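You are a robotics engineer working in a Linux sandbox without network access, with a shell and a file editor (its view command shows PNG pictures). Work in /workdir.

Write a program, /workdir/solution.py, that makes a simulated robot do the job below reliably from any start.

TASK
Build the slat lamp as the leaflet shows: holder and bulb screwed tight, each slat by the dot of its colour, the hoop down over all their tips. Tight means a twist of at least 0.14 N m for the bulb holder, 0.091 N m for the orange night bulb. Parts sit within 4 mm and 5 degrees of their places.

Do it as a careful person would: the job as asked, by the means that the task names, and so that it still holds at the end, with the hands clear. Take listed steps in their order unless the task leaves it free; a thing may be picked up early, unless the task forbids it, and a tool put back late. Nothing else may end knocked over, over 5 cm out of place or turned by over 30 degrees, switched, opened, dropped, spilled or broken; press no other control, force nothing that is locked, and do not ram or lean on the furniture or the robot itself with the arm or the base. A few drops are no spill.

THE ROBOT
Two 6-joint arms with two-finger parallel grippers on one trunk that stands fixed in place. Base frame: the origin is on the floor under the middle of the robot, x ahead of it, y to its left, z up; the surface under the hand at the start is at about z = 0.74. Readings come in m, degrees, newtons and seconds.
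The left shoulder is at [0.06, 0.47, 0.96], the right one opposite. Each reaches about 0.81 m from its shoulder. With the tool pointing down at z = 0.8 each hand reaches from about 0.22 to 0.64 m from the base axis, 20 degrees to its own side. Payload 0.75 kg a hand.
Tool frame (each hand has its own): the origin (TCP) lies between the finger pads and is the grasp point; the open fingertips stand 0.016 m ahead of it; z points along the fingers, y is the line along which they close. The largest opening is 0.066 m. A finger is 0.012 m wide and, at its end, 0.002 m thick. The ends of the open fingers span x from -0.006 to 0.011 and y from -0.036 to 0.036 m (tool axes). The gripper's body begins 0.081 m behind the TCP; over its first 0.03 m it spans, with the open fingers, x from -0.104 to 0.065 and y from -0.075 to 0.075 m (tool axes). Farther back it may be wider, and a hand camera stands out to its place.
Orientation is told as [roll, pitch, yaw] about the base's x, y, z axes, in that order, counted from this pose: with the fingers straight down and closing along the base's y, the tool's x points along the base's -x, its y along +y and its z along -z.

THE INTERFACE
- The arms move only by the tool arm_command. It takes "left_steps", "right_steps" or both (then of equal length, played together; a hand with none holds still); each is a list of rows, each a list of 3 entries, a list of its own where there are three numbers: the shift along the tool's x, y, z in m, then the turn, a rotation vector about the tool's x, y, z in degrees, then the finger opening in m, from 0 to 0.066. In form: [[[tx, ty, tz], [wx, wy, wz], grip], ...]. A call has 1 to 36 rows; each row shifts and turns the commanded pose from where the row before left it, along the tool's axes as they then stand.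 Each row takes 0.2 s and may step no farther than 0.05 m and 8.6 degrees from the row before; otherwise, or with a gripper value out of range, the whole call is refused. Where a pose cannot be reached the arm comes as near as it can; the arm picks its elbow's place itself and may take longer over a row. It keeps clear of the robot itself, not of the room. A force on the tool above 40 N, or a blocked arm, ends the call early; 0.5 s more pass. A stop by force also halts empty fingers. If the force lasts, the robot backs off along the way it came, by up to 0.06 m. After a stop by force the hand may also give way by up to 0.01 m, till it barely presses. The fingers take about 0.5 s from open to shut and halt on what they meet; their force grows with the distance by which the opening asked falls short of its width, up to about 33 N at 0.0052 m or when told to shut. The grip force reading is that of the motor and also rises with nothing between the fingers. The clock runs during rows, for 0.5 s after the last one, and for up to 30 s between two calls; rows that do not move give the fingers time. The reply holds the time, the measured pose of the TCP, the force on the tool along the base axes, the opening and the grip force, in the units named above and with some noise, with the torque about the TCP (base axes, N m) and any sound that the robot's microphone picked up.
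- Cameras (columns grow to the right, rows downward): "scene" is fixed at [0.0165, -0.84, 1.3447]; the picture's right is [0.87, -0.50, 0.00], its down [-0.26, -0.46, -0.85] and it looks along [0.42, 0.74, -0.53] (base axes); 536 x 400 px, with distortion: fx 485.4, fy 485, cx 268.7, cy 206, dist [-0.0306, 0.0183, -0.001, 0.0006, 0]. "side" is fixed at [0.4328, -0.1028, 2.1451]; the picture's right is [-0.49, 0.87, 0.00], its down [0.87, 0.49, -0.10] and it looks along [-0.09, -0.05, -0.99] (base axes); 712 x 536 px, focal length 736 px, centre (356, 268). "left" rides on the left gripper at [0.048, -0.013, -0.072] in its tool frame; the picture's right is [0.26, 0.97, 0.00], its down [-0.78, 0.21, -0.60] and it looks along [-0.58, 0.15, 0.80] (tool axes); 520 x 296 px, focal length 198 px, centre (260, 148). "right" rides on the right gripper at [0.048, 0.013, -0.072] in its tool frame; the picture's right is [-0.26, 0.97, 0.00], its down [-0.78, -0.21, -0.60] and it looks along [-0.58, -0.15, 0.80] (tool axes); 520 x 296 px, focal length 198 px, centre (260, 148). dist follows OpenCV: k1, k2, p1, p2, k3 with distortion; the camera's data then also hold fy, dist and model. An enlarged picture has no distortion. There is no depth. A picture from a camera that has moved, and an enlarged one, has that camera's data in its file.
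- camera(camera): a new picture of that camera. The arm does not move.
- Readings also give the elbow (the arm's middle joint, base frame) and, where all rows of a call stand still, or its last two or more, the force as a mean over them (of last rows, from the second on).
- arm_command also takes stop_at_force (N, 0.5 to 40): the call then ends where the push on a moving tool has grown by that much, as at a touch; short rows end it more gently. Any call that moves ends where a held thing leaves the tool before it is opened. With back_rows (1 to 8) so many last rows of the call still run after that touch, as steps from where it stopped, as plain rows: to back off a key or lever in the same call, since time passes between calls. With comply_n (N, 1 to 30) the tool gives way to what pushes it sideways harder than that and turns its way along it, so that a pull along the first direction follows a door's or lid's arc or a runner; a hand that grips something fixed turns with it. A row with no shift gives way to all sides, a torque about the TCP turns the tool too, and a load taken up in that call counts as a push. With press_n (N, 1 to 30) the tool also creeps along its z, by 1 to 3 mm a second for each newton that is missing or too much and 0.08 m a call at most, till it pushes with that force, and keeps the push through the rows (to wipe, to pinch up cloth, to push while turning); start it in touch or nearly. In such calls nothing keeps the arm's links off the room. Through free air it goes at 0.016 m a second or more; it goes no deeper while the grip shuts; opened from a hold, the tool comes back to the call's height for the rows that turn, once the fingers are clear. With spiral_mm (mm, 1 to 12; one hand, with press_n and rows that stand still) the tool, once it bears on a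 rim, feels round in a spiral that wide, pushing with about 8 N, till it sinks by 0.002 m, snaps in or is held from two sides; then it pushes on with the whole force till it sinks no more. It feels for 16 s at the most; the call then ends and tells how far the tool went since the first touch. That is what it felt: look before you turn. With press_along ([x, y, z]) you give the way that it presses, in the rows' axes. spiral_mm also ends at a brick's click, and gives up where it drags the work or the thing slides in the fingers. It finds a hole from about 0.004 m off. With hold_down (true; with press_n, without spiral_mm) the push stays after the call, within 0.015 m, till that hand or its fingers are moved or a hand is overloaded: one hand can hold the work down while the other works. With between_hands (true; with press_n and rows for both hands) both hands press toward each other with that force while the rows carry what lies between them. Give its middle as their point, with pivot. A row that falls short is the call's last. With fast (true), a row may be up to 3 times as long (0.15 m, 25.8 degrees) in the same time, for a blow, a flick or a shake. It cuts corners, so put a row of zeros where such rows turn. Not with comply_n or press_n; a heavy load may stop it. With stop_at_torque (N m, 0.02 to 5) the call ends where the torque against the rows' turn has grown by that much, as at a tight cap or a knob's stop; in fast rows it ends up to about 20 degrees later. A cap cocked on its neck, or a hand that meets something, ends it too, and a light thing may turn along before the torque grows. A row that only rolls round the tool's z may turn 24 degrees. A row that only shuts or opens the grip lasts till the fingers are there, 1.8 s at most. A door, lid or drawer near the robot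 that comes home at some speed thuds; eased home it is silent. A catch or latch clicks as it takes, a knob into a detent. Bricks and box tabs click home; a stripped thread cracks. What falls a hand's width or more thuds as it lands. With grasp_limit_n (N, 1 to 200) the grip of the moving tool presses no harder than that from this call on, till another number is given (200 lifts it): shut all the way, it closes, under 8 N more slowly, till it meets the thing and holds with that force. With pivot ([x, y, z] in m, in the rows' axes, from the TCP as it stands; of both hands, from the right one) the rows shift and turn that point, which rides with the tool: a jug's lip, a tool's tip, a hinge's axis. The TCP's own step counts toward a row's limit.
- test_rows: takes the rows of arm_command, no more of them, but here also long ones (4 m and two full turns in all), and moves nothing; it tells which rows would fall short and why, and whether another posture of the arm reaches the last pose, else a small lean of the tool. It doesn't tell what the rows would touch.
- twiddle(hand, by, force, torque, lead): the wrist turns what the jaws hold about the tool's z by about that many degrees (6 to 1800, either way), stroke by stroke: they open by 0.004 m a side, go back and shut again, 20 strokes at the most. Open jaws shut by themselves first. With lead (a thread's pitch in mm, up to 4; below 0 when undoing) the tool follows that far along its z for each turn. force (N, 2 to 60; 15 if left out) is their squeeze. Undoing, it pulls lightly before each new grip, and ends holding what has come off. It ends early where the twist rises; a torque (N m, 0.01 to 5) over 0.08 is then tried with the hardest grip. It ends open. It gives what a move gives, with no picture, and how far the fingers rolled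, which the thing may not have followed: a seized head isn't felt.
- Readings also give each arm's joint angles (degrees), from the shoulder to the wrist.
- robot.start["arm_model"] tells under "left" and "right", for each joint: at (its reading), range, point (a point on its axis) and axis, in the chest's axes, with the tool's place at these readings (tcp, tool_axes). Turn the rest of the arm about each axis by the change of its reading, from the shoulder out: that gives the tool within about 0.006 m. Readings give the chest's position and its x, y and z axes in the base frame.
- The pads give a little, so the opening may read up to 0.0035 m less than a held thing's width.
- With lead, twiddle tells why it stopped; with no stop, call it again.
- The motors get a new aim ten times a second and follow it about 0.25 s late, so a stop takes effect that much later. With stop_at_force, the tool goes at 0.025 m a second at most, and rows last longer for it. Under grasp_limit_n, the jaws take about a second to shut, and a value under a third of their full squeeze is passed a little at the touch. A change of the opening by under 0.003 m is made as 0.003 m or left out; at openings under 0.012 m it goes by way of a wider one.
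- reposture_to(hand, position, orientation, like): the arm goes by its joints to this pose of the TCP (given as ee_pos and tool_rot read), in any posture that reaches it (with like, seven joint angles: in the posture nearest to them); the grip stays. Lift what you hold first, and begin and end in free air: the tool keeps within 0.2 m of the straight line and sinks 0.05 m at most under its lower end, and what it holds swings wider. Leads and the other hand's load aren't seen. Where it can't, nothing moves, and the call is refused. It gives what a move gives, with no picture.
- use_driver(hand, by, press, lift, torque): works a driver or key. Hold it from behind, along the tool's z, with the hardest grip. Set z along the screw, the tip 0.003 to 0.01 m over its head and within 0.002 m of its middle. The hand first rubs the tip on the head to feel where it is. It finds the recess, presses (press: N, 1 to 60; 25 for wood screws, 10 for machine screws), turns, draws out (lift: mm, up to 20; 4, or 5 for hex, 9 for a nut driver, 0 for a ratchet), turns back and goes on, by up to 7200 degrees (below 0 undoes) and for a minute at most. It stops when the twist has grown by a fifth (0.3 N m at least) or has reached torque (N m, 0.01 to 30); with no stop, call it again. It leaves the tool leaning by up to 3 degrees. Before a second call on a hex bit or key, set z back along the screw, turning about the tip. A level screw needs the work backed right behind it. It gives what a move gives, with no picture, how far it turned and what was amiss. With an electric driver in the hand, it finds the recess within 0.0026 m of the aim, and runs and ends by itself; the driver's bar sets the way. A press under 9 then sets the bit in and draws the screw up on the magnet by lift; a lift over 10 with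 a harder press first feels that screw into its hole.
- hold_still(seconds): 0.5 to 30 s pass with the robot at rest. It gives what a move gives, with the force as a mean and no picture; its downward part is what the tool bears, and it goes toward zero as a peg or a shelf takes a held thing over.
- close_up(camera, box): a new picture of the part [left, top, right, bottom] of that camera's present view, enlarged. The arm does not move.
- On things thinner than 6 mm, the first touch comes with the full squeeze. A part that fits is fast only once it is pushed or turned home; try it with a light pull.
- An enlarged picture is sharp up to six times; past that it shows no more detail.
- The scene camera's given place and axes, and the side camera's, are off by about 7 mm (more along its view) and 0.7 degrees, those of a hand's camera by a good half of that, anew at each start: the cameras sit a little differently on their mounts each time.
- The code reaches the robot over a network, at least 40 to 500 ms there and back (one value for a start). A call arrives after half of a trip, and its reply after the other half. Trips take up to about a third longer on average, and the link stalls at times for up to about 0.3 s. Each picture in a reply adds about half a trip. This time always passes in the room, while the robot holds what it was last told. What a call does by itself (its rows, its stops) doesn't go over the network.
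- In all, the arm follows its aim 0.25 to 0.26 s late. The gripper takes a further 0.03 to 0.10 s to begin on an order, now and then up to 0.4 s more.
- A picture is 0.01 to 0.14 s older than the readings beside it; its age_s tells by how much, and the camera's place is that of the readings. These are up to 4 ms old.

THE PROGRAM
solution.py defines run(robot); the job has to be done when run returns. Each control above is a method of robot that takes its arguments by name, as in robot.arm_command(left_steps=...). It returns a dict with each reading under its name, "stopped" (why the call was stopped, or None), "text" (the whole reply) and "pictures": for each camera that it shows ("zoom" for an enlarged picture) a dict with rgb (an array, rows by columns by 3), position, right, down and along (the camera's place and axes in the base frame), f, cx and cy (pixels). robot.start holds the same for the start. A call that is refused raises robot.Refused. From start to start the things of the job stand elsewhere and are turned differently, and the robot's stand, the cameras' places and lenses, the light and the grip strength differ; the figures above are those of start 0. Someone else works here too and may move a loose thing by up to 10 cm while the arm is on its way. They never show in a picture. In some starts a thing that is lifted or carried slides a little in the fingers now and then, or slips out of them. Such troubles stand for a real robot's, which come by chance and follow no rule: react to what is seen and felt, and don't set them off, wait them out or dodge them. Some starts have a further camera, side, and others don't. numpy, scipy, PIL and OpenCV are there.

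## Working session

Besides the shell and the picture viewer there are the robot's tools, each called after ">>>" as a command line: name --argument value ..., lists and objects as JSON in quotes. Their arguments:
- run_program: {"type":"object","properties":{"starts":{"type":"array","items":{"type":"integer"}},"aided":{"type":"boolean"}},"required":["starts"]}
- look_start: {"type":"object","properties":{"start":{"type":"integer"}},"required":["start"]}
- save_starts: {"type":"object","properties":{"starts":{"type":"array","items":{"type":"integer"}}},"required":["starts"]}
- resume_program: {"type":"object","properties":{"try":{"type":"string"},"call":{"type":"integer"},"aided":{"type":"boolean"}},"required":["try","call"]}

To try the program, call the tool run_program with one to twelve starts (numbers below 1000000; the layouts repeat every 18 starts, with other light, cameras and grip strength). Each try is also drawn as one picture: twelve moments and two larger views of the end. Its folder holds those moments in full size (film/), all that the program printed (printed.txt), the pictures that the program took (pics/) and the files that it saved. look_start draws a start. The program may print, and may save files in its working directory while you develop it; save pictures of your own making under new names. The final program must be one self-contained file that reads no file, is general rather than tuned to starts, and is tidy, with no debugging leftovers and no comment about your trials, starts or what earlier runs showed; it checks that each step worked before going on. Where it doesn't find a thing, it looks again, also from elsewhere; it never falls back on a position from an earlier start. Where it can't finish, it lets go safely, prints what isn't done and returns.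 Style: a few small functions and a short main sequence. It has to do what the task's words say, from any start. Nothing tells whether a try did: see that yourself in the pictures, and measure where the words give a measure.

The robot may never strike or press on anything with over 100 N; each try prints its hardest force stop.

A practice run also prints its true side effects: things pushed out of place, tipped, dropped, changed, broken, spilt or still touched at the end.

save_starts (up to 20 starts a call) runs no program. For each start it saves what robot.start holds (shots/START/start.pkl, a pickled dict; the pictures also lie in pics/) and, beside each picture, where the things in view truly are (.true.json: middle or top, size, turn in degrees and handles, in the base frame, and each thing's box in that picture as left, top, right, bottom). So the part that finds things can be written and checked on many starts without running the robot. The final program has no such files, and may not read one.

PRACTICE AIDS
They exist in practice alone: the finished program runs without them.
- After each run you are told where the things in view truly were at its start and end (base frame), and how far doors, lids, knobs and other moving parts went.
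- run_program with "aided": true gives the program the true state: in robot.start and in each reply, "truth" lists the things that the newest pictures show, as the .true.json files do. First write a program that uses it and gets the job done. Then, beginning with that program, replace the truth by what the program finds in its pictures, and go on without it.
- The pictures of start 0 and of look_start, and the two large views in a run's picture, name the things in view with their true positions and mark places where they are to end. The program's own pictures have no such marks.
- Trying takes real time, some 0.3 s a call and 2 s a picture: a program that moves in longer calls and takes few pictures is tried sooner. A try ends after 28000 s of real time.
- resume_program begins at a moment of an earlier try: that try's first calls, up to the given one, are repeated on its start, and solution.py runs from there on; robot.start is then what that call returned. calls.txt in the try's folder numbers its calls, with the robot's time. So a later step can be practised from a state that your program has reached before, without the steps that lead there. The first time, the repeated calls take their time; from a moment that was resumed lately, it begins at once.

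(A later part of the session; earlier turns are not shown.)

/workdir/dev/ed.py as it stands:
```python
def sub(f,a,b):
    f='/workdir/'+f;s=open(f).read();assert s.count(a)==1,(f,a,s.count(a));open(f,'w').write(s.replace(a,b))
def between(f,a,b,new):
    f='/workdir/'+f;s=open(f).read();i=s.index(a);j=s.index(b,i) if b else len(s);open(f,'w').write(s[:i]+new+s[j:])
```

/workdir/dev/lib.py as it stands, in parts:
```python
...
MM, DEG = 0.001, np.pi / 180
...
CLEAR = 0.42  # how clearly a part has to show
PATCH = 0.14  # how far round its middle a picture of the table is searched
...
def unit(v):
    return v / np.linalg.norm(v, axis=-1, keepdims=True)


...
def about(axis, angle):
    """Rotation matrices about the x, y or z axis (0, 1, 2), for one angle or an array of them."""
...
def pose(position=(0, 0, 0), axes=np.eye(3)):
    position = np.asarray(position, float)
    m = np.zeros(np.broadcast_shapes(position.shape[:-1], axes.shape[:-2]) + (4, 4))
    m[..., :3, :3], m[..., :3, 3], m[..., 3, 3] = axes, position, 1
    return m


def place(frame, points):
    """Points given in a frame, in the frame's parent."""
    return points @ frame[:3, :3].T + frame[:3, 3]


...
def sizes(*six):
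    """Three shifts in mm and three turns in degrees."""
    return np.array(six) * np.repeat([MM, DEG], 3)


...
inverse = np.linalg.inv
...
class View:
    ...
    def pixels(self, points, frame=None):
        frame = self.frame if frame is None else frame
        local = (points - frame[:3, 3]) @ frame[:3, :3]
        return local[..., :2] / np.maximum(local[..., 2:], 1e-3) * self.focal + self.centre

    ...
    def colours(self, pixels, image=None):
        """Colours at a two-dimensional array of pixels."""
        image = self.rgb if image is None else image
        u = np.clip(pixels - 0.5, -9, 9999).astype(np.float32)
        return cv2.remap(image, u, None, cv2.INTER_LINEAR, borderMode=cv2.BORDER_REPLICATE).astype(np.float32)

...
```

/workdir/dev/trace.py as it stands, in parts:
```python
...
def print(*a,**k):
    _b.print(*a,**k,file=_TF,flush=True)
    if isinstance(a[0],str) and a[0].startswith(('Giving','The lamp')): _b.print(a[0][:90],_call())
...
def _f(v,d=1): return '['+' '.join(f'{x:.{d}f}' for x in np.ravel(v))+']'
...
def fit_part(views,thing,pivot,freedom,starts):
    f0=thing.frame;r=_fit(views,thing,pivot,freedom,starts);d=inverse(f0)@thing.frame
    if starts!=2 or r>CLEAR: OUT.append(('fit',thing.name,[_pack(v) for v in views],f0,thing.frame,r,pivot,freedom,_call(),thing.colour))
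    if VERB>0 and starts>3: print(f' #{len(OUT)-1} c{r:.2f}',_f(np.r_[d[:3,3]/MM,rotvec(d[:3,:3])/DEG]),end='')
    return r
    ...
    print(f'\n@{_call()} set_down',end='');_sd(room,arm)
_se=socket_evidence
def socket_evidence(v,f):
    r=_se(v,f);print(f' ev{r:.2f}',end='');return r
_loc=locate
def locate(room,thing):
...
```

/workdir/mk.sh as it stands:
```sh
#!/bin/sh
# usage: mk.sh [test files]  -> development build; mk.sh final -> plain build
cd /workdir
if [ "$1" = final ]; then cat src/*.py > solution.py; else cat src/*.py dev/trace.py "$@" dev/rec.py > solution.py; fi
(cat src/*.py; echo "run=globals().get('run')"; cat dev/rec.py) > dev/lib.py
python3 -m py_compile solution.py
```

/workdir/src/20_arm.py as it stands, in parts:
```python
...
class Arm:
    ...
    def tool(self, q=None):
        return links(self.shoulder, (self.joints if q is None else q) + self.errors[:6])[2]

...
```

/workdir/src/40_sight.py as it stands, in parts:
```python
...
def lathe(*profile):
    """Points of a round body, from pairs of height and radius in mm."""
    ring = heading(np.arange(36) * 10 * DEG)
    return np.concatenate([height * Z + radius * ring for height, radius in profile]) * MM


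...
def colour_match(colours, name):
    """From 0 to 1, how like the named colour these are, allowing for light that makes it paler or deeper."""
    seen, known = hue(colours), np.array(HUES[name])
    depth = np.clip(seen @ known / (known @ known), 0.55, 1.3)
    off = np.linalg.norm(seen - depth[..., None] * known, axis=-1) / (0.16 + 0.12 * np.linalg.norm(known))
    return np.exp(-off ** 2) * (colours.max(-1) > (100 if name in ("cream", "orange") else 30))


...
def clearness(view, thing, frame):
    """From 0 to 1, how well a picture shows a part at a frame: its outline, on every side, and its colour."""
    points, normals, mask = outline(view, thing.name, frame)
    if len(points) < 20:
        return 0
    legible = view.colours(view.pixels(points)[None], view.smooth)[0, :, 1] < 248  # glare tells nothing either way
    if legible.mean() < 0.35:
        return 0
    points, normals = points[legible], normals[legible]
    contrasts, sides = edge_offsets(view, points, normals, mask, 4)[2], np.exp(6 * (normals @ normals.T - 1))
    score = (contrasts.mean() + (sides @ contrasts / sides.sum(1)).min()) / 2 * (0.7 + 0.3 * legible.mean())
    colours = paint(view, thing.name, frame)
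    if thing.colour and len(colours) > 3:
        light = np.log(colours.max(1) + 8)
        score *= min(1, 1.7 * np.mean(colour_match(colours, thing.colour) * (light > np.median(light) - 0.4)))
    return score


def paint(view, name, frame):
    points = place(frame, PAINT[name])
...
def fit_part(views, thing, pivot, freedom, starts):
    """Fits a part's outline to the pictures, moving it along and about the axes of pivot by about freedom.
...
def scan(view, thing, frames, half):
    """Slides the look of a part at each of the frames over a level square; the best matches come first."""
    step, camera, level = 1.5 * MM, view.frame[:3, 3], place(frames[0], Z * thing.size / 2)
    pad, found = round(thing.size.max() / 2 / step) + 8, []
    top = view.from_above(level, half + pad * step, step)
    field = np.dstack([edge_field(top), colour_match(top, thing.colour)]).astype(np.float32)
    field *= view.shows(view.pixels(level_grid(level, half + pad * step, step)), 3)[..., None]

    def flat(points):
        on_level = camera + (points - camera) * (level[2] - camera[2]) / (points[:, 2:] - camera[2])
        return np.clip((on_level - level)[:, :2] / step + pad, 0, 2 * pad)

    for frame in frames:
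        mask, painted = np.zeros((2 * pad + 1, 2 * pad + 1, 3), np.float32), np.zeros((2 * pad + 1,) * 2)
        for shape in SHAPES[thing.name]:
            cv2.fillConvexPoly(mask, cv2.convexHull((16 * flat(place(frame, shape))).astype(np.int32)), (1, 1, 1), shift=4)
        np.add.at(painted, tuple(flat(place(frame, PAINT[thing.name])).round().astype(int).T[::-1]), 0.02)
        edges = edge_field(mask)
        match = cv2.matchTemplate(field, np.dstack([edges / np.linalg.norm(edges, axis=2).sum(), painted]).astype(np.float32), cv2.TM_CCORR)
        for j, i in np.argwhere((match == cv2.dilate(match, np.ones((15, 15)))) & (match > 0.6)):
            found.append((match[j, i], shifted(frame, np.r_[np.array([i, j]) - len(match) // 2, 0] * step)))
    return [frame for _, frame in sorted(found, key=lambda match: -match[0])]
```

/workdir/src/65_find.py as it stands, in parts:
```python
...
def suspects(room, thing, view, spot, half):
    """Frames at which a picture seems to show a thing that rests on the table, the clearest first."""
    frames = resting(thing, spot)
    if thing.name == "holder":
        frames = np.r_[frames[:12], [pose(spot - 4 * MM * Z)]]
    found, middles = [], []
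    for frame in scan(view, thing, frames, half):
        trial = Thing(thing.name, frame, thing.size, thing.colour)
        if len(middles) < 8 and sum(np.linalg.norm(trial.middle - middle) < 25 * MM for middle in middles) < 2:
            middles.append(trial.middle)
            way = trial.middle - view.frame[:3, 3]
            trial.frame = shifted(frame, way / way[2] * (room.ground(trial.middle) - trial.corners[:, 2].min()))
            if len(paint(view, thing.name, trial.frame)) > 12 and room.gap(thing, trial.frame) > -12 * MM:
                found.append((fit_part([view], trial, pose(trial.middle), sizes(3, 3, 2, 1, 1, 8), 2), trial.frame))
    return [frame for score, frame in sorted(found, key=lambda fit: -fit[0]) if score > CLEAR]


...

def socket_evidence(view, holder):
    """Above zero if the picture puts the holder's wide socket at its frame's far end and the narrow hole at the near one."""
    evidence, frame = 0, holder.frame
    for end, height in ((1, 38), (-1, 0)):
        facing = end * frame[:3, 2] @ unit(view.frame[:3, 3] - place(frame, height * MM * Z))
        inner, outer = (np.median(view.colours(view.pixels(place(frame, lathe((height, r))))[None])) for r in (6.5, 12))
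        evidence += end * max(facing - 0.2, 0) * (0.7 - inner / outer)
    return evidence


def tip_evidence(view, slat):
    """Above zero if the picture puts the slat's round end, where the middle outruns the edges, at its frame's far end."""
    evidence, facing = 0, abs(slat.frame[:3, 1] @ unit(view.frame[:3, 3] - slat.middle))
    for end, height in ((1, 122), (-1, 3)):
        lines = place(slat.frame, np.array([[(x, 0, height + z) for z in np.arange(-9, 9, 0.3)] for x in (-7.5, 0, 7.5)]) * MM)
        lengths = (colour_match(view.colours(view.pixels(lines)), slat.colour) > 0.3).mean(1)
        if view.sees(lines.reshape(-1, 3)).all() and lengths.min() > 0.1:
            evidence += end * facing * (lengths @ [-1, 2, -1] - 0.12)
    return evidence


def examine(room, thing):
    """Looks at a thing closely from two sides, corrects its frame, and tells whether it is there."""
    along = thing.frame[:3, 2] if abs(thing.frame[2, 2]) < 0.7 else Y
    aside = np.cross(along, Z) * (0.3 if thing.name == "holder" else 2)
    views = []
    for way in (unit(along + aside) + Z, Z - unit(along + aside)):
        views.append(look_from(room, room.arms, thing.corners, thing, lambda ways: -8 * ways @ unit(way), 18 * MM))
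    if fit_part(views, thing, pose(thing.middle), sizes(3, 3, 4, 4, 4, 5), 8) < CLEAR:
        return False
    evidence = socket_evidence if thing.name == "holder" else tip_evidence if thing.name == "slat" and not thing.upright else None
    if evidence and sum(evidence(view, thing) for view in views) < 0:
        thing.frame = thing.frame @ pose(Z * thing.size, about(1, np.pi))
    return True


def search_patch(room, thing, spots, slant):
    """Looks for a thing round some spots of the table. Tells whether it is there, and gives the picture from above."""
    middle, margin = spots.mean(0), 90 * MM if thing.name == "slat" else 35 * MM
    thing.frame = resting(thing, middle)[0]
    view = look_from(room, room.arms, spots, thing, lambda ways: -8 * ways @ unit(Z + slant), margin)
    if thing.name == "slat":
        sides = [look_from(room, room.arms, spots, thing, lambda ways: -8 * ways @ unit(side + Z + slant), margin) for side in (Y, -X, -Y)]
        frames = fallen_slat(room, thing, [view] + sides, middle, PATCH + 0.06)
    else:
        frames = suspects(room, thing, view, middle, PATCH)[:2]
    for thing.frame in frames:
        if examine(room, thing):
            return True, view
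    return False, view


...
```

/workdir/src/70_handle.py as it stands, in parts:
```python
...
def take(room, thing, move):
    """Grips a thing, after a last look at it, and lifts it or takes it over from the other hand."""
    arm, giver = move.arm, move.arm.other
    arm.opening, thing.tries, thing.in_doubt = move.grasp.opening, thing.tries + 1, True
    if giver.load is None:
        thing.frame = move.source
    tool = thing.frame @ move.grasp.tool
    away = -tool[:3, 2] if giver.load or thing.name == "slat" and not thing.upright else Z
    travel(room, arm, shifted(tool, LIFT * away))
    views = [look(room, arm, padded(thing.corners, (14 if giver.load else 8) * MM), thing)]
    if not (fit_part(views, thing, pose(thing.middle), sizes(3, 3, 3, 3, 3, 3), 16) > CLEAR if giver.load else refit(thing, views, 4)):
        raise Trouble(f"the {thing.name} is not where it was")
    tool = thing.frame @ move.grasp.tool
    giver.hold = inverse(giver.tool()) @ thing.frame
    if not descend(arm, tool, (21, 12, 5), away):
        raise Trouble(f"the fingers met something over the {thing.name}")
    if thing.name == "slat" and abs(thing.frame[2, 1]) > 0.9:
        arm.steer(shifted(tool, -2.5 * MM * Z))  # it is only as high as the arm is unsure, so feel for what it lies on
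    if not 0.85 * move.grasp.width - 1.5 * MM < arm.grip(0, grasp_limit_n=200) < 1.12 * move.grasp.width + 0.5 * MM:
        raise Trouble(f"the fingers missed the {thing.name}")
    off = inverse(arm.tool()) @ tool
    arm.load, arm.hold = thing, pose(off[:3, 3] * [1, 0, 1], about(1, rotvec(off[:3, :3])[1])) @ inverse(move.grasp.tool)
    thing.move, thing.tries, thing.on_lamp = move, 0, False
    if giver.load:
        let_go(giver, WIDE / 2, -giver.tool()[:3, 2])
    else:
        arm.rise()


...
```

```bash
cd /workdir/dev && python3 - <<'E'
from ed import *
f='src/40_sight.py'
sub(f,'colour_match(top, thing.colour)]','np.minimum(2.5 * colour_match(top, thing.colour), 1)]')
sub(f,'''    return score


def paint''','''    return score + 0.15 * (thing.colour == "cream")  # which stands out but faintly from the table


def paint''')
sub(f,'(match > 0.6)','(match > 0.7)')
f='src/65_find.py'
sub(f,'sizes(3, 3, 2, 1, 1, 8), 2), trial.frame))','sizes(4, 4, 1, 1, 1, 12), 6), trial.frame))')
between(f,'def socket_evidence','def tip_evidence','''def hole_evidence(view, holder, radius, darkness):
    """For the holder's far and near end: above zero if the picture shows a hole there of at least this radius in mm."""
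    evidence, frame = [], holder.frame
    for end, height in ((1, 38), (-1, 0)):
        facing = end * frame[:3, 2] @ unit(view.frame[:3, 3] - place(frame, height * MM * Z))
        inner, outer = (np.median(view.colours(view.pixels(place(frame, lathe((height, r))))[None])) for r in (radius, 12))
        evidence.append(max(facing - 0.2, 0) * (1 - darkness - inner / outer))
    return np.array(evidence)


''')
between(f,'    if fit_part(views, thing, pose(thing.middle), sizes(3, 3, 4','def search_patch','''    score, right_way = fit_part(views, thing, pose(thing.middle), sizes(3, 3, 4, 4, 4, 5), 8), 0
    if thing.name == "holder":  # it has a hole at each end, and the wide one is its socket
        score += min(0, sum(hole_evidence(view, thing, 2.5, 0.15).sum() for view in views))
        right_way = sum(hole_evidence(view, thing, 6.5, 0.3) @ [1, -1] for view in views)
    elif thing.name == "slat" and not thing.upright:
        right_way = sum(tip_evidence(view, thing) for view in views)
    if score > CLEAR and right_way < 0:
        thing.frame = thing.frame @ pose(Z * thing.size, about(1, np.pi))
    return score > CLEAR


''')
sub(f,'middle, PATCH + 0.06)','middle, 1.4 * PATCH)')
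sub(f,'view, middle, PATCH)[:2]','view, middle, 1.4 * PATCH)[:2]')
between('dev/trace.py','_se=socket_evidence','_loc=locate','''_se=hole_evidence
def hole_evidence(v,f,*a):
    r=_se(v,f,*a);print(f' ev{_f(r,2)}',end='');return r
''')
sub('dev/trace.py',"if starts!=2 or r>CLEAR:","if starts not in (2,6) or r>CLEAR:")
sub('dev/trace.py',"VERB>0 and starts>3:","VERB>0 and starts>3 and starts!=6:")
sub('src/70_handle.py','''    giver.hold = inverse(giver.tool()) @ thing.frame
''','''    if giver.load:
        giver.hold = inverse(giver.tool()) @ thing.frame
''')
E
cd .. && ./mk.sh dev/t.py && cat dev/t.py; cd dev; grep -n "ru_maxrss" *.py | head -2; cut -c1-330 ../runs/042_start274/trace.txt | grep -B6 -A6 "c0.08" | head -40
```

```text
    watch dots8/0.1  !find_route@533: there is no free way for the left arm
 route 7s dots4/0.1 #38 c0.77 [0.4 0.3 -1.2 -0.2 -0.1 -3.3]
    low 11.3 [-0.8 -0.9 27.5][-0.6 -1.3 18.1][1.7 0.9 22.6][-0.2 0.1 20.4][-0.8 -0.0 14.3][1.8 0.4 13.1][2.0 0.7 13.0][1.5 -0.2 11.3] rot [-0.2 -0.1 0.2] [0.5 -0.6 -0.2]Mishap: the slat did not go all the way down.
 dots1/0.0 lamp [0.2 -2.0 0.2 -0.0 0.0 0.1]
    watch  !find_route@554: there is no free way for the left arm
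 route 5s dots6/0.4 route 5s #39 c0.81 [-1.1 -2.2 -8.8 -2.6 0.3 2.2]
    low 5.7 [-1.4 0.1 27.3][0.3 -0.8 23.3][-0.5 -0.2 21.3][-0.4 0.5 19.5][0.7 0.2 15.4][0.1 -0.7 10.6][0.4 -0.0 5.8][1.5 1.6 5.8][1.8 1.5 5.7] rot [0.2 -0.0 -0.2] [0.9 -0.8 -0.1] #40 c0.08 [-0.0 0.0 0.0 -0.0 -0.0 0.0] exam@576 #41 c0.07 [-0.0 0.0 0.0 -0.0 -0.0 0.0]
@586 locate slat
```

```bash
cd /workdir && sed -i 's/(match > 0.7)/(match > 0.6)/' src/40_sight.py && cat > dev/t.py <<'E'
import resource as _res
_wd=withdraw
def withdraw(room):
    _wd(room);print('\nmaxrss',_res.getrusage(0).ru_maxrss//1024,'cpu',round(_t.process_time()))
E
./mk.sh dev/t.py
```

```text
(no output)
```

>>> run_program --starts '[288,289,290,291,292,293,294,295,296,297,298,299]' --aided true

```text
start 288: the program ran to its end; ended at 1676 s after 763 calls; force stops 0; side effects: none; picture: runs/043_start288/film.png
truly, at the start (base frame, m): shade slat middle [0.324, -0.295, 0.813], turned -90.0 degrees; shade slat middle [0.278, 0.015, 0.813], turned -90.0 degrees; shade slat middle [0.416, -0.295, 0.813], turned -90.0 degrees; shade slat middle [0.462, 0.015, 0.813], turned -90.0 degrees; shade slat middle [0.37, 0.015, 0.813], turned -90.0 degrees; shade slat middle [0.462, -0.295, 0.813], turned -90.0 degrees; shade slat middle [0.508, 0.015, 0.813], turned -90.0 degrees; shade slat middle [0.278, -0.295, 0.813], turned -90.0 degrees; shade slat middle [0.508, -0.295, 0.813], turned -90.0 degrees; shade slat middle [0.416, 0.015, 0.813], turned -90.0 degrees; shade slat middle [0.324, 0.015, 0.813], turned -90.0 degrees; shade slat middle [0.37, -0.295, 0.813], turned -90.0 degrees; grooved hoop middle [0.355, 0.157, 0.758], turned -81.0 degrees; bulb holder middle [0.311, -0.384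, 0.766], turned 48.0 degrees; orange night bulb middle [0.421, -0.479, 0.763], turned 46.0 degrees; slotted lamp base middle [0.405, -0.14, 0.771], turned -90.0 degrees
truly, at the end (base frame, m): shade slat middle [0.428, -0.182, 0.827], turned -151.0 degrees; shade slat middle [0.363, -0.163, 0.827], turned 119.0 degrees; shade slat middle [0.38, -0.181, 0.827], turned 149.0 degrees; shade slat middle [0.364, -0.115, 0.827], turned -120.0 degrees; shade slat middle [0.357, -0.139, 0.827], turned -91.0 degrees; shade slat middle [0.406, -0.092, 0.827], turned 179.0 degrees; shade slat middle [0.453, -0.141, 0.827], turned -91.0 degrees; shade slat middle [0.447, -0.117, 0.827], turned 119.0 degrees; shade slat middle [0.43, -0.099, 0.827], turned 149.0 degrees; shade slat middle [0.446, -0.165, 0.827], turned -121.0 degrees; shade slat middle [0.382, -0.098, 0.827], turned -151.0 degrees; shade slat middle [0.405, -0.188, 0.827], turned 179.0 degrees; grooved hoop middle [0.405, -0.14, 0.887], turned -28.0 degrees; bulb holder middle [0.405, -0.14, 0.8], turned -12.0 degrees; orange night bulb middle [0.405, -0.14, 0.832], turned 56.0 degrees
The lamp is built. 763

start 289: the program ran to its end; ended at 1440 s after 761 calls; force stops 0; side effects: none; picture: runs/043_start289/film.png
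truly, at the start (base frame, m): shade slat middle [0.324, -0.295, 0.813], turned -90.0 degrees; shade slat middle [0.278, 0.015, 0.813], turned -90.0 degrees; shade slat middle [0.416, -0.295, 0.813], turned -90.0 degrees; shade slat middle [0.462, 0.015, 0.813], turned -90.0 degrees; shade slat middle [0.37, 0.015, 0.813], turned -90.0 degrees; shade slat middle [0.462, -0.295, 0.813], turned -90.0 degrees; shade slat middle [0.508, 0.015, 0.813], turned -90.0 degrees; shade slat middle [0.278, -0.295, 0.813], turned -90.0 degrees; shade slat middle [0.508, -0.295, 0.813], turned -90.0 degrees; shade slat middle [0.416, 0.015, 0.813], turned -90.0 degrees; shade slat middle [0.324, 0.015, 0.813], turned -90.0 degrees; shade slat middle [0.37, -0.295, 0.813], turned -90.0 degrees; grooved hoop middle [0.394, 0.231, 0.758], turned -36.0 degrees; bulb holder middle [0.307, -0.352, 0.766], turned 23.0 degrees; orange night bulb middle [0.446, -0.475, 0.763], turned -120.0 degrees; slotted lamp base middle [0.405, -0.14, 0.771], turned -90.0 degrees
truly, at the end (base frame, m): shade slat middle [0.43, -0.183, 0.827], turned -150.0 degrees; shade slat middle [0.364, -0.165, 0.827], turned -60.0 degrees; shade slat middle [0.382, -0.1, 0.827], turned -150.0 degrees; shade slat middle [0.364, -0.117, 0.827], turned -120.0 degrees; shade slat middle [0.43, -0.099, 0.827], turned 150.0 degrees; shade slat middle [0.406, -0.093, 0.827], turned 180.0 degrees; shade slat middle [0.454, -0.141, 0.827], turned -90.0 degrees; shade slat middle [0.406, -0.189, 0.827], turned 180.0 degrees; shade slat middle [0.358, -0.141, 0.827], turned -90.0 degrees; shade slat middle [0.447, -0.165, 0.827], turned -120.0 degrees; shade slat middle [0.382, -0.182, 0.827], turned 150.0 degrees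; shade slat middle [0.447, -0.117, 0.827], turned -60.0 degrees; grooved hoop middle [0.406, -0.141, 0.887], turned 70.0 degrees; bulb holder middle [0.406, -0.141, 0.8], turned -20.0 degrees; orange night bulb middle [0.406, -0.141, 0.832], turned 77.0 degrees; slotted lamp base middle [0.406, -0.141, 0.771], turned -90.0 degrees
The lamp is built. 761

start 290: the program ran to its end; ended at 1592 s after 751 calls; force stops 0; side effects: none; picture: runs/043_start290/film.png
truly, at the start (base frame, m): shade slat middle [0.324, -0.295, 0.813], turned -90.0 degrees; shade slat middle [0.278, 0.015, 0.813], turned -90.0 degrees; shade slat middle [0.416, -0.295, 0.813], turned -90.0 degrees; shade slat middle [0.462, 0.015, 0.813], turned -90.0 degrees; shade slat middle [0.37, 0.015, 0.813], turned -90.0 degrees; shade slat middle [0.462, -0.295, 0.813], turned -90.0 degrees; shade slat middle [0.508, 0.015, 0.813], turned -90.0 degrees; shade slat middle [0.278, -0.295, 0.813], turned -90.0 degrees; shade slat middle [0.508, -0.295, 0.813], turned -90.0 degrees; shade slat middle [0.416, 0.015, 0.813], turned -90.0 degrees; shade slat middle [0.324, 0.015, 0.813], turned -90.0 degrees; shade slat middle [0.37, -0.295, 0.813], turned -90.0 degrees; grooved hoop middle [0.414, 0.126, 0.758], turned 60.0 degrees; bulb holder middle [0.359, -0.503, 0.766], turned -145.0 degrees; orange night bulb middle [0.453, -0.369, 0.763], turned -1.0 degrees; slotted lamp base middle [0.405, -0.14, 0.771], turned -90.0 degrees
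truly, at the end (base frame, m): shade slat middle [0.358, -0.139, 0.827], turned -90.0 degrees; shade slat middle [0.364, -0.163, 0.827], turned 120.0 degrees; shade slat middle [0.382, -0.181, 0.827], turned 150.0 degrees; shade slat middle [0.364, -0.115, 0.827], turned -120.0 degrees; shade slat middle [0.43, -0.181, 0.827], turned -150.0 degrees; shade slat middle [0.406, -0.091, 0.827], turned -180.0 degrees; shade slat middle [0.454, -0.139, 0.827], turned -90.0 degrees; shade slat middle [0.448, -0.115, 0.827], turned 120.0 degrees; shade slat middle [0.43, -0.098, 0.827], turned 150.0 degrees; shade slat middle [0.448, -0.163, 0.827], turned -121.0 degrees; shade slat middle [0.382, -0.097, 0.827], turned -150.0 degrees; shade slat middle [0.406, -0.187, 0.827], turned 180.0 degrees; grooved hoop middle [0.406, -0.139, 0.887], turned 107.0 degrees; bulb holder middle [0.406, -0.139, 0.8], turned -30.0 degrees; orange night bulb middle [0.406, -0.139, 0.832], turned 70.0 degrees; slotted lamp base middle [0.406, -0.139, 0.771], turned -90.0 degrees
The lamp is built. 751

start 291: the program ran to its end; ended at 1572 s after 740 calls; force stops 0; side effects: none; picture: runs/043_start291/film.png
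truly, at the start (base frame, m): shade slat middle [0.374, -0.395, 0.813], turned -90.0 degrees; shade slat middle [0.328, -0.085, 0.813], turned -90.0 degrees; shade slat middle [0.466, -0.395, 0.813], turned -90.0 degrees; shade slat middle [0.512, -0.085, 0.813], turned -90.0 degrees; shade slat middle [0.42, -0.085, 0.813], turned -90.0 degrees; shade slat middle [0.512, -0.395, 0.813], turned -90.0 degrees; shade slat middle [0.558, -0.085, 0.813], turned -90.0 degrees; shade slat middle [0.328, -0.395, 0.813], turned -90.0 degrees; shade slat middle [0.558, -0.395, 0.813], turned -90.0 degrees; shade slat middle [0.466, -0.085, 0.813], turned -90.0 degrees; shade slat middle [0.374, -0.085, 0.813], turned -90.0 degrees; shade slat middle [0.42, -0.395, 0.813], turned -90.0 degrees; grooved hoop middle [0.487, 0.09, 0.758], turned 58.0 degrees; bulb holder middle [0.379, -0.6, 0.766], turned 14.0 degrees; orange night bulb middle [0.53, -0.505, 0.763], turned -179.0 degrees; slotted lamp base middle [0.455, -0.24, 0.771], turned -90.0 degrees
truly, at the end (base frame, m): shade slat middle [0.479, -0.199, 0.827], turned 149.0 degrees; shade slat middle [0.413, -0.264, 0.827], turned -61.0 degrees; shade slat middle [0.431, -0.198, 0.827], turned -150.0 degrees; shade slat middle [0.414, -0.216, 0.827], turned -121.0 degrees; shade slat middle [0.407, -0.24, 0.827], turned -91.0 degrees; shade slat middle [0.496, -0.264, 0.827], turned -121.0 degrees; shade slat middle [0.503, -0.24, 0.827], turned -91.0 degrees; shade slat middle [0.454, -0.288, 0.827], turned 179.0 degrees; shade slat middle [0.478, -0.282, 0.827], turned -151.0 degrees; shade slat middle [0.455, -0.192, 0.827], turned 179.0 degrees; shade slat middle [0.431, -0.282, 0.827], turned 149.0 degrees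; shade slat middle [0.497, -0.217, 0.827], turned 119.0 degrees; grooved hoop middle [0.455, -0.24, 0.887], turned 98.0 degrees; bulb holder middle [0.455, -0.24, 0.8], turned -33.0 degrees; orange night bulb middle [0.455, -0.24, 0.832], turned 59.0 degrees; slotted lamp base middle [0.455, -0.24, 0.771], turned -91.0 degrees
The lamp is built. 740

start 292: the program ran to its end; ended at 2016 s after 878 calls; force stops 0; side effects: none; picture: runs/043_start292/film.png
truly, at the start (base frame, m): shade slat middle [0.374, -0.245, 0.813], turned -90.0 degrees; shade slat middle [0.328, 0.065, 0.813], turned -90.0 degrees; shade slat middle [0.466, -0.245, 0.813], turned -90.0 degrees; shade slat middle [0.512, 0.065, 0.813], turned -90.0 degrees; shade slat middle [0.42, 0.065, 0.813], turned -90.0 degrees; shade slat middle [0.512, -0.245, 0.813], turned -90.0 degrees; shade slat middle [0.558, 0.065, 0.813], turned -90.0 degrees; shade slat middle [0.328, -0.245, 0.813], turned -90.0 degrees; shade slat middle [0.558, -0.245, 0.813], turned -90.0 degrees; shade slat middle [0.466, 0.065, 0.813], turned -90.0 degrees; shade slat middle [0.374, 0.065, 0.813], turned -90.0 degrees; shade slat middle [0.42, -0.245, 0.813], turned -90.0 degrees; grooved hoop middle [0.407, 0.17, 0.758], turned 61.0 degrees; bulb holder middle [0.441, -0.315, 0.766], turned -32.0 degrees; orange night bulb middle [0.479, -0.366, 0.763], turned -73.0 degrees; slotted lamp base middle [0.455, -0.09, 0.771], turned -90.0 degrees
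truly, at the end (base frame, m): shade slat middle [0.479, -0.132, 0.827], turned -151.0 degrees; shade slat middle [0.454, -0.042, 0.827], turned -180.0 degrees; shade slat middle [0.431, -0.049, 0.828], turned -151.0 degrees; shade slat middle [0.496, -0.067, 0.827], turned -60.0 degrees; shade slat middle [0.479, -0.049, 0.827], turned 149.0 degrees; shade slat middle [0.413, -0.114, 0.827], turned -61.0 degrees; shade slat middle [0.43, -0.132, 0.827], turned -31.0 degrees; shade slat middle [0.413, -0.067, 0.827], turned -120.0 degrees; shade slat middle [0.407, -0.09, 0.827], turned -90.0 degrees; shade slat middle [0.496, -0.115, 0.827], turned -120.0 degrees; shade slat middle [0.502, -0.091, 0.827], turned -90.0 degrees; shade slat middle [0.454, -0.139, 0.827], turned 179.0 degrees; grooved hoop middle [0.455, -0.091, 0.887], turned -160.0 degrees; bulb holder middle [0.454, -0.091, 0.8], turned 164.0 degrees; orange night bulb middle [0.454, -0.091, 0.832], turned -92.0 degrees
The lamp is built. 878

start 293: the program ran to its end; ended at 1534 s after 767 calls; force stops 0; side effects: none; picture: runs/043_start293/film.png
truly, at the start (base frame, m): shade slat middle [0.424, -0.345, 0.813], turned -90.0 degrees; shade slat middle [0.378, -0.035, 0.813], turned -90.0 degrees; shade slat middle [0.516, -0.345, 0.813], turned -90.0 degrees; shade slat middle [0.562, -0.035, 0.813], turned -90.0 degrees; shade slat middle [0.47, -0.035, 0.813], turned -90.0 degrees; shade slat middle [0.562, -0.345, 0.813], turned -90.0 degrees; shade slat middle [0.608, -0.035, 0.813], turned -90.0 degrees; shade slat middle [0.378, -0.345, 0.813], turned -90.0 degrees; shade slat middle [0.608, -0.345, 0.813], turned -90.0 degrees; shade slat middle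 [0.516, -0.035, 0.813], turned -90.0 degrees; shade slat middle [0.424, -0.035, 0.813], turned -90.0 degrees; shade slat middle [0.47, -0.345, 0.813], turned -90.0 degrees; grooved hoop middle [0.533, 0.185, 0.758], turned 121.0 degrees; bulb holder middle [0.483, -0.513, 0.766], turned 177.0 degrees; orange night bulb middle [0.576, -0.458, 0.763], turned 96.0 degrees; slotted lamp base middle [0.505, -0.19, 0.771], turned -90.0 degrees
truly, at the end (base frame, m): shade slat middle [0.457, -0.189, 0.828], turned -92.0 degrees; shade slat middle [0.462, -0.214, 0.827], turned -62.0 degrees; shade slat middle [0.479, -0.232, 0.827], turned 149.0 degrees; shade slat middle [0.463, -0.166, 0.828], turned -121.0 degrees; shade slat middle [0.529, -0.149, 0.827], turned 149.0 degrees; shade slat middle [0.545, -0.215, 0.827], turned -122.0 degrees; shade slat middle [0.552, -0.191, 0.827], turned -91.0 degrees; shade slat middle [0.546, -0.167, 0.827], turned -61.0 degrees; shade slat middle [0.528, -0.232, 0.827], turned -151.0 degrees; shade slat middle [0.505, -0.142, 0.827], turned 178.0 degrees; shade slat middle [0.481, -0.148, 0.827], turned -151.0 degrees; shade slat middle [0.503, -0.238, 0.827], turned 179.0 degrees; grooved hoop middle [0.505, -0.19, 0.887], turned -54.0 degrees; bulb holder middle [0.504, -0.19, 0.8], turned 148.0 degrees; orange night bulb middle [0.504, -0.19, 0.832], turned 43.0 degrees
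The lamp is built. 767

start 294: the program ran to its end; ended at 1731 s after 869 calls; force stops 0; side effects: none; picture: runs/043_start294/film.png
truly, at the start (base frame, m): shade slat middle [0.324, -0.395, 0.813], turned -90.0 degrees; shade slat middle [0.278, -0.085, 0.813], turned -90.0 degrees; shade slat middle [0.416, -0.395, 0.813], turned -90.0 degrees; shade slat middle [0.462, -0.085, 0.813], turned -90.0 degrees; shade slat middle [0.37, -0.085, 0.813], turned -90.0 degrees; shade slat middle [0.462, -0.395, 0.813], turned -90.0 degrees; shade slat middle [0.508, -0.085, 0.813], turned -90.0 degrees; shade slat middle [0.278, -0.395, 0.813], turned -90.0 degrees; shade slat middle [0.508, -0.395, 0.813], turned -90.0 degrees; shade slat middle [0.416, -0.085, 0.813], turned -90.0 degrees; shade slat middle [0.324, -0.085, 0.813], turned -90.0 degrees; shade slat middle [0.37, -0.395, 0.813], turned -90.0 degrees; grooved hoop middle [0.374, 0.05, 0.758], turned -56.0 degrees; bulb holder middle [0.368, -0.707, 0.755], turned 98.0 degrees; orange night bulb middle [0.452, -0.655, 0.752], turned 74.0 degrees; slotted lamp base middle [0.405, -0.24, 0.771], turned -90.0 degrees
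truly, at the end (base frame, m): shade slat middle [0.429, -0.282, 0.827], turned -150.0 degrees; shade slat middle [0.446, -0.265, 0.827], turned -120.0 degrees; shade slat middle [0.453, -0.241, 0.827], turned -90.0 degrees; shade slat middle [0.447, -0.217, 0.827], turned 119.0 degrees; shade slat middle [0.43, -0.199, 0.827], turned 150.0 degrees; shade slat middle [0.364, -0.264, 0.827], turned 119.0 degrees; shade slat middle [0.382, -0.199, 0.827], turned -150.0 degrees; shade slat middle [0.405, -0.289, 0.827], turned 180.0 degrees; shade slat middle [0.357, -0.24, 0.827], turned -91.0 degrees; shade slat middle [0.406, -0.192, 0.827], turned 179.0 degrees; shade slat middle [0.381, -0.282, 0.827], turned 151.0 degrees; shade slat middle [0.364, -0.216, 0.827], turned -120.0 degrees; grooved hoop middle [0.405, -0.24, 0.887], turned -42.0 degrees; bulb holder middle [0.405, -0.241, 0.8], turned 23.0 degrees; orange night bulb middle [0.405, -0.241, 0.832], turned -4.0 degrees; slotted lamp base middle [0.405, -0.241, 0.771], turned -90.0 degrees
The lamp is built. 869

start 295: the program ran to its end; ended at 1293 s after 713 calls; force stops 0; side effects: none; picture: runs/043_start295/film.png
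truly, at the start (base frame, m): shade slat middle [0.324, -0.195, 0.813], turned -90.0 degrees; shade slat middle [0.278, 0.115, 0.813], turned -90.0 degrees; shade slat middle [0.416, -0.195, 0.813], turned -90.0 degrees; shade slat middle [0.462, 0.115, 0.813], turned -90.0 degrees; shade slat middle [0.37, 0.115, 0.813], turned -90.0 degrees; shade slat middle [0.462, -0.195, 0.813], turned -90.0 degrees; shade slat middle [0.508, 0.115, 0.813], turned -90.0 degrees; shade slat middle [0.278, -0.195, 0.813], turned -90.0 degrees; shade slat middle [0.508, -0.195, 0.813], turned -90.0 degrees; shade slat middle [0.416, 0.115, 0.813], turned -90.0 degrees; shade slat middle [0.324, 0.115, 0.813], turned -90.0 degrees; shade slat middle [0.37, -0.195, 0.813], turned -90.0 degrees; grooved hoop middle [0.38, 0.221, 0.758], turned 167.0 degrees; bulb holder middle [0.376, -0.287, 0.766], turned 123.0 degrees; orange night bulb middle [0.439, -0.309, 0.763], turned 139.0 degrees; slotted lamp base middle [0.405, -0.04, 0.771], turned -90.0 degrees
truly, at the end (base frame, m): shade slat middle [0.429, -0.082, 0.827], turned -151.0 degrees; shade slat middle [0.447, -0.064, 0.827], turned -120.0 degrees; shade slat middle [0.381, -0.082, 0.828], turned 149.0 degrees; shade slat middle [0.447, -0.016, 0.827], turned -60.0 degrees; shade slat middle [0.43, 0.002, 0.827], turned -30.0 degrees; shade slat middle [0.364, -0.064, 0.828], turned -61.0 degrees; shade slat middle [0.382, 0.001, 0.827], turned 30.0 degrees; shade slat middle [0.405, -0.089, 0.827], turned 180.0 degrees; shade slat middle [0.358, -0.04, 0.827], turned -91.0 degrees; shade slat middle [0.406, 0.008, 0.827], turned 0.0 degrees; shade slat middle [0.453, -0.04, 0.827], turned -91.0 degrees; shade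 slat middle [0.365, -0.016, 0.827], turned -120.0 degrees; grooved hoop middle [0.406, -0.041, 0.887], turned -12.0 degrees; bulb holder middle [0.405, -0.04, 0.8], turned 155.0 degrees; orange night bulb middle [0.405, -0.04, 0.832], turned -126.0 degrees
The lamp is built. 713

start 296: the program ran to its end; ended at 2489 s after 620 calls; force stops 0; side effects: slat is still touched; picture: runs/043_start296/film.png
truly, at the start (base frame, m): shade slat middle [0.324, -0.195, 0.813], turned -90.0 degrees; shade slat middle [0.278, 0.115, 0.813], turned -90.0 degrees; shade slat middle [0.416, -0.195, 0.813], turned -90.0 degrees; shade slat middle [0.462, 0.115, 0.813], turned -90.0 degrees; shade slat middle [0.37, 0.115, 0.813], turned -90.0 degrees; shade slat middle [0.462, -0.195, 0.813], turned -90.0 degrees; shade slat middle [0.508, 0.115, 0.813], turned -90.0 degrees; shade slat middle [0.278, -0.195, 0.813], turned -90.0 degrees; shade slat middle [0.508, -0.195, 0.813], turned -90.0 degrees; shade slat middle [0.416, 0.115, 0.813], turned -90.0 degrees; shade slat middle [0.324, 0.115, 0.813], turned -90.0 degrees; shade slat middle [0.37, -0.195, 0.813], turned -90.0 degrees; grooved hoop middle [0.377, 0.267, 0.758], turned -79.0 degrees; bulb holder middle [0.403, -0.249, 0.766], turned 61.0 degrees; orange night bulb middle [0.438, -0.413, 0.763], turned -140.0 degrees; slotted lamp base middle [0.405, -0.04, 0.771], turned -90.0 degrees
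truly, at the end (base frame, m): shade slat middle [0.323, -0.194, 0.813], turned -90.0 degrees; shade slat middle [0.447, -0.063, 0.827], turned -121.0 degrees; shade slat middle [0.415, -0.194, 0.813], turned -90.0 degrees; shade slat middle [0.448, -0.015, 0.827], turned -60.0 degrees; shade slat middle [0.429, 0.001, 0.827], turned -30.0 degrees; shade slat middle [0.461, -0.194, 0.813], turned -90.0 degrees; shade slat middle [0.507, 0.116, 0.813], turned -90.0 degrees; shade slat middle [0.277, -0.194, 0.813], turned -90.0 degrees; shade slat middle [0.507, -0.194, 0.813], turned -90.0 degrees; shade slat middle [0.409, 0.027, 0.93], turned 0.0 degrees; shade slat middle [0.453, -0.039, 0.827], turned -90.0 degrees; shade slat middle [0.369, -0.194, 0.813], turned -90.0 degrees; grooved hoop middle [0.377, 0.268, 0.758], turned -79.0 degrees; bulb holder middle [0.406, -0.039, 0.8], turned 149.0 degrees; orange night bulb middle [0.406, -0.039, 0.832], turned -60.0 degrees; slotted lamp base middle [0.406, -0.039, 0.771], turned -90.0 degrees
Giving up, as the same step keeps failing. Not done: put in slat 5, put in slat 6, put in  574

start 297: the program ran to its end; ended at 1619 s after 749 calls; force stops 0; side effects: none; picture: runs/043_start297/film.png
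truly, at the start (base frame, m): shade slat middle [0.374, -0.345, 0.813], turned -90.0 degrees; shade slat middle [0.328, -0.035, 0.813], turned -90.0 degrees; shade slat middle [0.466, -0.345, 0.813], turned -90.0 degrees; shade slat middle [0.512, -0.035, 0.813], turned -90.0 degrees; shade slat middle [0.42, -0.035, 0.813], turned -90.0 degrees; shade slat middle [0.512, -0.345, 0.813], turned -90.0 degrees; shade slat middle [0.558, -0.035, 0.813], turned -90.0 degrees; shade slat middle [0.328, -0.345, 0.813], turned -90.0 degrees; shade slat middle [0.558, -0.345, 0.813], turned -90.0 degrees; shade slat middle [0.466, -0.035, 0.813], turned -90.0 degrees; shade slat middle [0.374, -0.035, 0.813], turned -90.0 degrees; shade slat middle [0.42, -0.345, 0.813], turned -90.0 degrees; grooved hoop middle [0.466, 0.109, 0.758], turned -131.0 degrees; bulb holder middle [0.405, -0.53, 0.766], turned -112.0 degrees; orange night bulb middle [0.549, -0.601, 0.752], turned 110.0 degrees; slotted lamp base middle [0.455, -0.19, 0.771], turned -90.0 degrees
truly, at the end (base frame, m): shade slat middle [0.479, -0.232, 0.827], turned -151.0 degrees; shade slat middle [0.413, -0.213, 0.827], turned -61.0 degrees; shade slat middle [0.431, -0.231, 0.827], turned 148.0 degrees; shade slat middle [0.497, -0.166, 0.827], turned 119.0 degrees; shade slat middle [0.407, -0.189, 0.827], turned -91.0 degrees; shade slat middle [0.455, -0.142, 0.827], turned 179.0 degrees; shade slat middle [0.504, -0.191, 0.827], turned -91.0 degrees; shade slat middle [0.455, -0.238, 0.827], turned 179.0 degrees; shade slat middle [0.48, -0.149, 0.827], turned 148.0 degrees; shade slat middle [0.496, -0.215, 0.827], turned -121.0 degrees; shade slat middle [0.432, -0.148, 0.827], turned -151.0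 degrees; shade slat middle [0.414, -0.165, 0.827], turned -121.0 degrees; grooved hoop middle [0.456, -0.19, 0.887], turned 122.0 degrees; bulb holder middle [0.455, -0.19, 0.8], turned 148.0 degrees; orange night bulb middle [0.455, -0.19, 0.832], turned -97.0 degrees; slotted lamp base middle [0.455, -0.19, 0.771], turned -91.0 degrees
The lamp is built. 749

start 298: the program ran to its end; ended at 1707 s after 831 calls; force stops 0; side effects: none; picture: runs/043_start298/film.png
truly, at the start (base frame, m): shade slat middle [0.324, -0.195, 0.813], turned -90.0 degrees; shade slat middle [0.278, 0.115, 0.813], turned -90.0 degrees; shade slat middle [0.416, -0.195, 0.813], turned -90.0 degrees; shade slat middle [0.462, 0.115, 0.813], turned -90.0 degrees; shade slat middle [0.37, 0.115, 0.813], turned -90.0 degrees; shade slat middle [0.462, -0.195, 0.813], turned -90.0 degrees; shade slat middle [0.508, 0.115, 0.813], turned -90.0 degrees; shade slat middle [0.278, -0.195, 0.813], turned -90.0 degrees; shade slat middle [0.508, -0.195, 0.813], turned -90.0 degrees; shade slat middle [0.416, 0.115, 0.813], turned -90.0 degrees; shade slat middle [0.324, 0.115, 0.813], turned -90.0 degrees; shade slat middle [0.37, -0.195, 0.813], turned -90.0 degrees; grooved hoop middle [0.346, 0.248, 0.758], turned 10.0 degrees; bulb holder middle [0.328, -0.413, 0.766], turned -96.0 degrees; orange night bulb middle [0.397, -0.305, 0.763], turned 102.0 degrees; slotted lamp base middle [0.405, -0.04, 0.771], turned -90.0 degrees
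truly, at the end (base frame, m): shade slat middle [0.429, -0.082, 0.827], turned -151.0 degrees; shade slat middle [0.447, -0.064, 0.827], turned -121.0 degrees; shade slat middle [0.381, -0.081, 0.827], turned 150.0 degrees; shade slat middle [0.447, -0.016, 0.827], turned -60.0 degrees; shade slat middle [0.429, 0.002, 0.827], turned -30.0 degrees; shade slat middle [0.363, -0.064, 0.827], turned -61.0 degrees; shade slat middle [0.382, 0.002, 0.827], turned 30.0 degrees; shade slat middle [0.405, -0.088, 0.827], turned 179.0 degrees; shade slat middle [0.357, -0.039, 0.827], turned -91.0 degrees; shade slat middle [0.405, 0.008, 0.827], turned 0.0 degrees; shade slat middle [0.453, -0.041, 0.827], turned -90.0 degrees; shade slat middle [0.364, -0.016, 0.827], turned -121.0 degrees; grooved hoop middle [0.406, -0.041, 0.887], turned -110.0 degrees; bulb holder middle [0.405, -0.04, 0.8], turned 154.0 degrees; orange night bulb middle [0.405, -0.04, 0.832], turned -123.0 degrees
The lamp is built. 831

start 299: the program ran to its end; ended at 1302 s after 701 calls; force stops 0; side effects: none; picture: runs/043_start299/film.png
truly, at the start (base frame, m): shade slat middle [0.324, -0.395, 0.813], turned -90.0 degrees; shade slat middle [0.278, -0.085, 0.813], turned -90.0 degrees; shade slat middle [0.416, -0.395, 0.813], turned -90.0 degrees; shade slat middle [0.462, -0.085, 0.813], turned -90.0 degrees; shade slat middle [0.37, -0.085, 0.813], turned -90.0 degrees; shade slat middle [0.462, -0.395, 0.813], turned -90.0 degrees; shade slat middle [0.508, -0.085, 0.813], turned -90.0 degrees; shade slat middle [0.278, -0.395, 0.813], turned -90.0 degrees; shade slat middle [0.508, -0.395, 0.813], turned -90.0 degrees; shade slat middle [0.416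, -0.085, 0.813], turned -90.0 degrees; shade slat middle [0.324, -0.085, 0.813], turned -90.0 degrees; shade slat middle [0.37, -0.395, 0.813], turned -90.0 degrees; grooved hoop middle [0.418, 0.038, 0.758], turned -88.0 degrees; bulb holder middle [0.399, -0.492, 0.766], turned 132.0 degrees; orange night bulb middle [0.42, -0.658, 0.752], turned 44.0 degrees; slotted lamp base middle [0.405, -0.24, 0.771], turned -90.0 degrees
truly, at the end (base frame, m): shade slat middle [0.429, -0.199, 0.827], turned 149.0 degrees; shade slat middle [0.363, -0.265, 0.827], turned -61.0 degrees; shade slat middle [0.453, -0.241, 0.827], turned -90.0 degrees; shade slat middle [0.445, -0.216, 0.828], turned 120.0 degrees; shade slat middle [0.428, -0.281, 0.827], turned -150.0 degrees; shade slat middle [0.445, -0.264, 0.827], turned -120.0 degrees; shade slat middle [0.38, -0.198, 0.827], turned -150.0 degrees; shade slat middle [0.405, -0.288, 0.827], turned 180.0 degrees; shade slat middle [0.356, -0.241, 0.827], turned -90.0 degrees; shade slat middle [0.405, -0.191, 0.827], turned 180.0 degrees; shade slat middle [0.381, -0.282, 0.827], turned 150.0 degrees; shade slat middle [0.362, -0.216, 0.827], turned -120.0 degrees; grooved hoop middle [0.404, -0.239, 0.888], turned -59.0 degrees; bulb holder middle [0.405, -0.241, 0.8], turned -29.0 degrees; orange night bulb middle [0.405, -0.241, 0.832], turned 8.0 degrees; slotted lamp base middle [0.405, -0.241, 0.771], turned -90.0 degrees
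The lamp is built. 701
```

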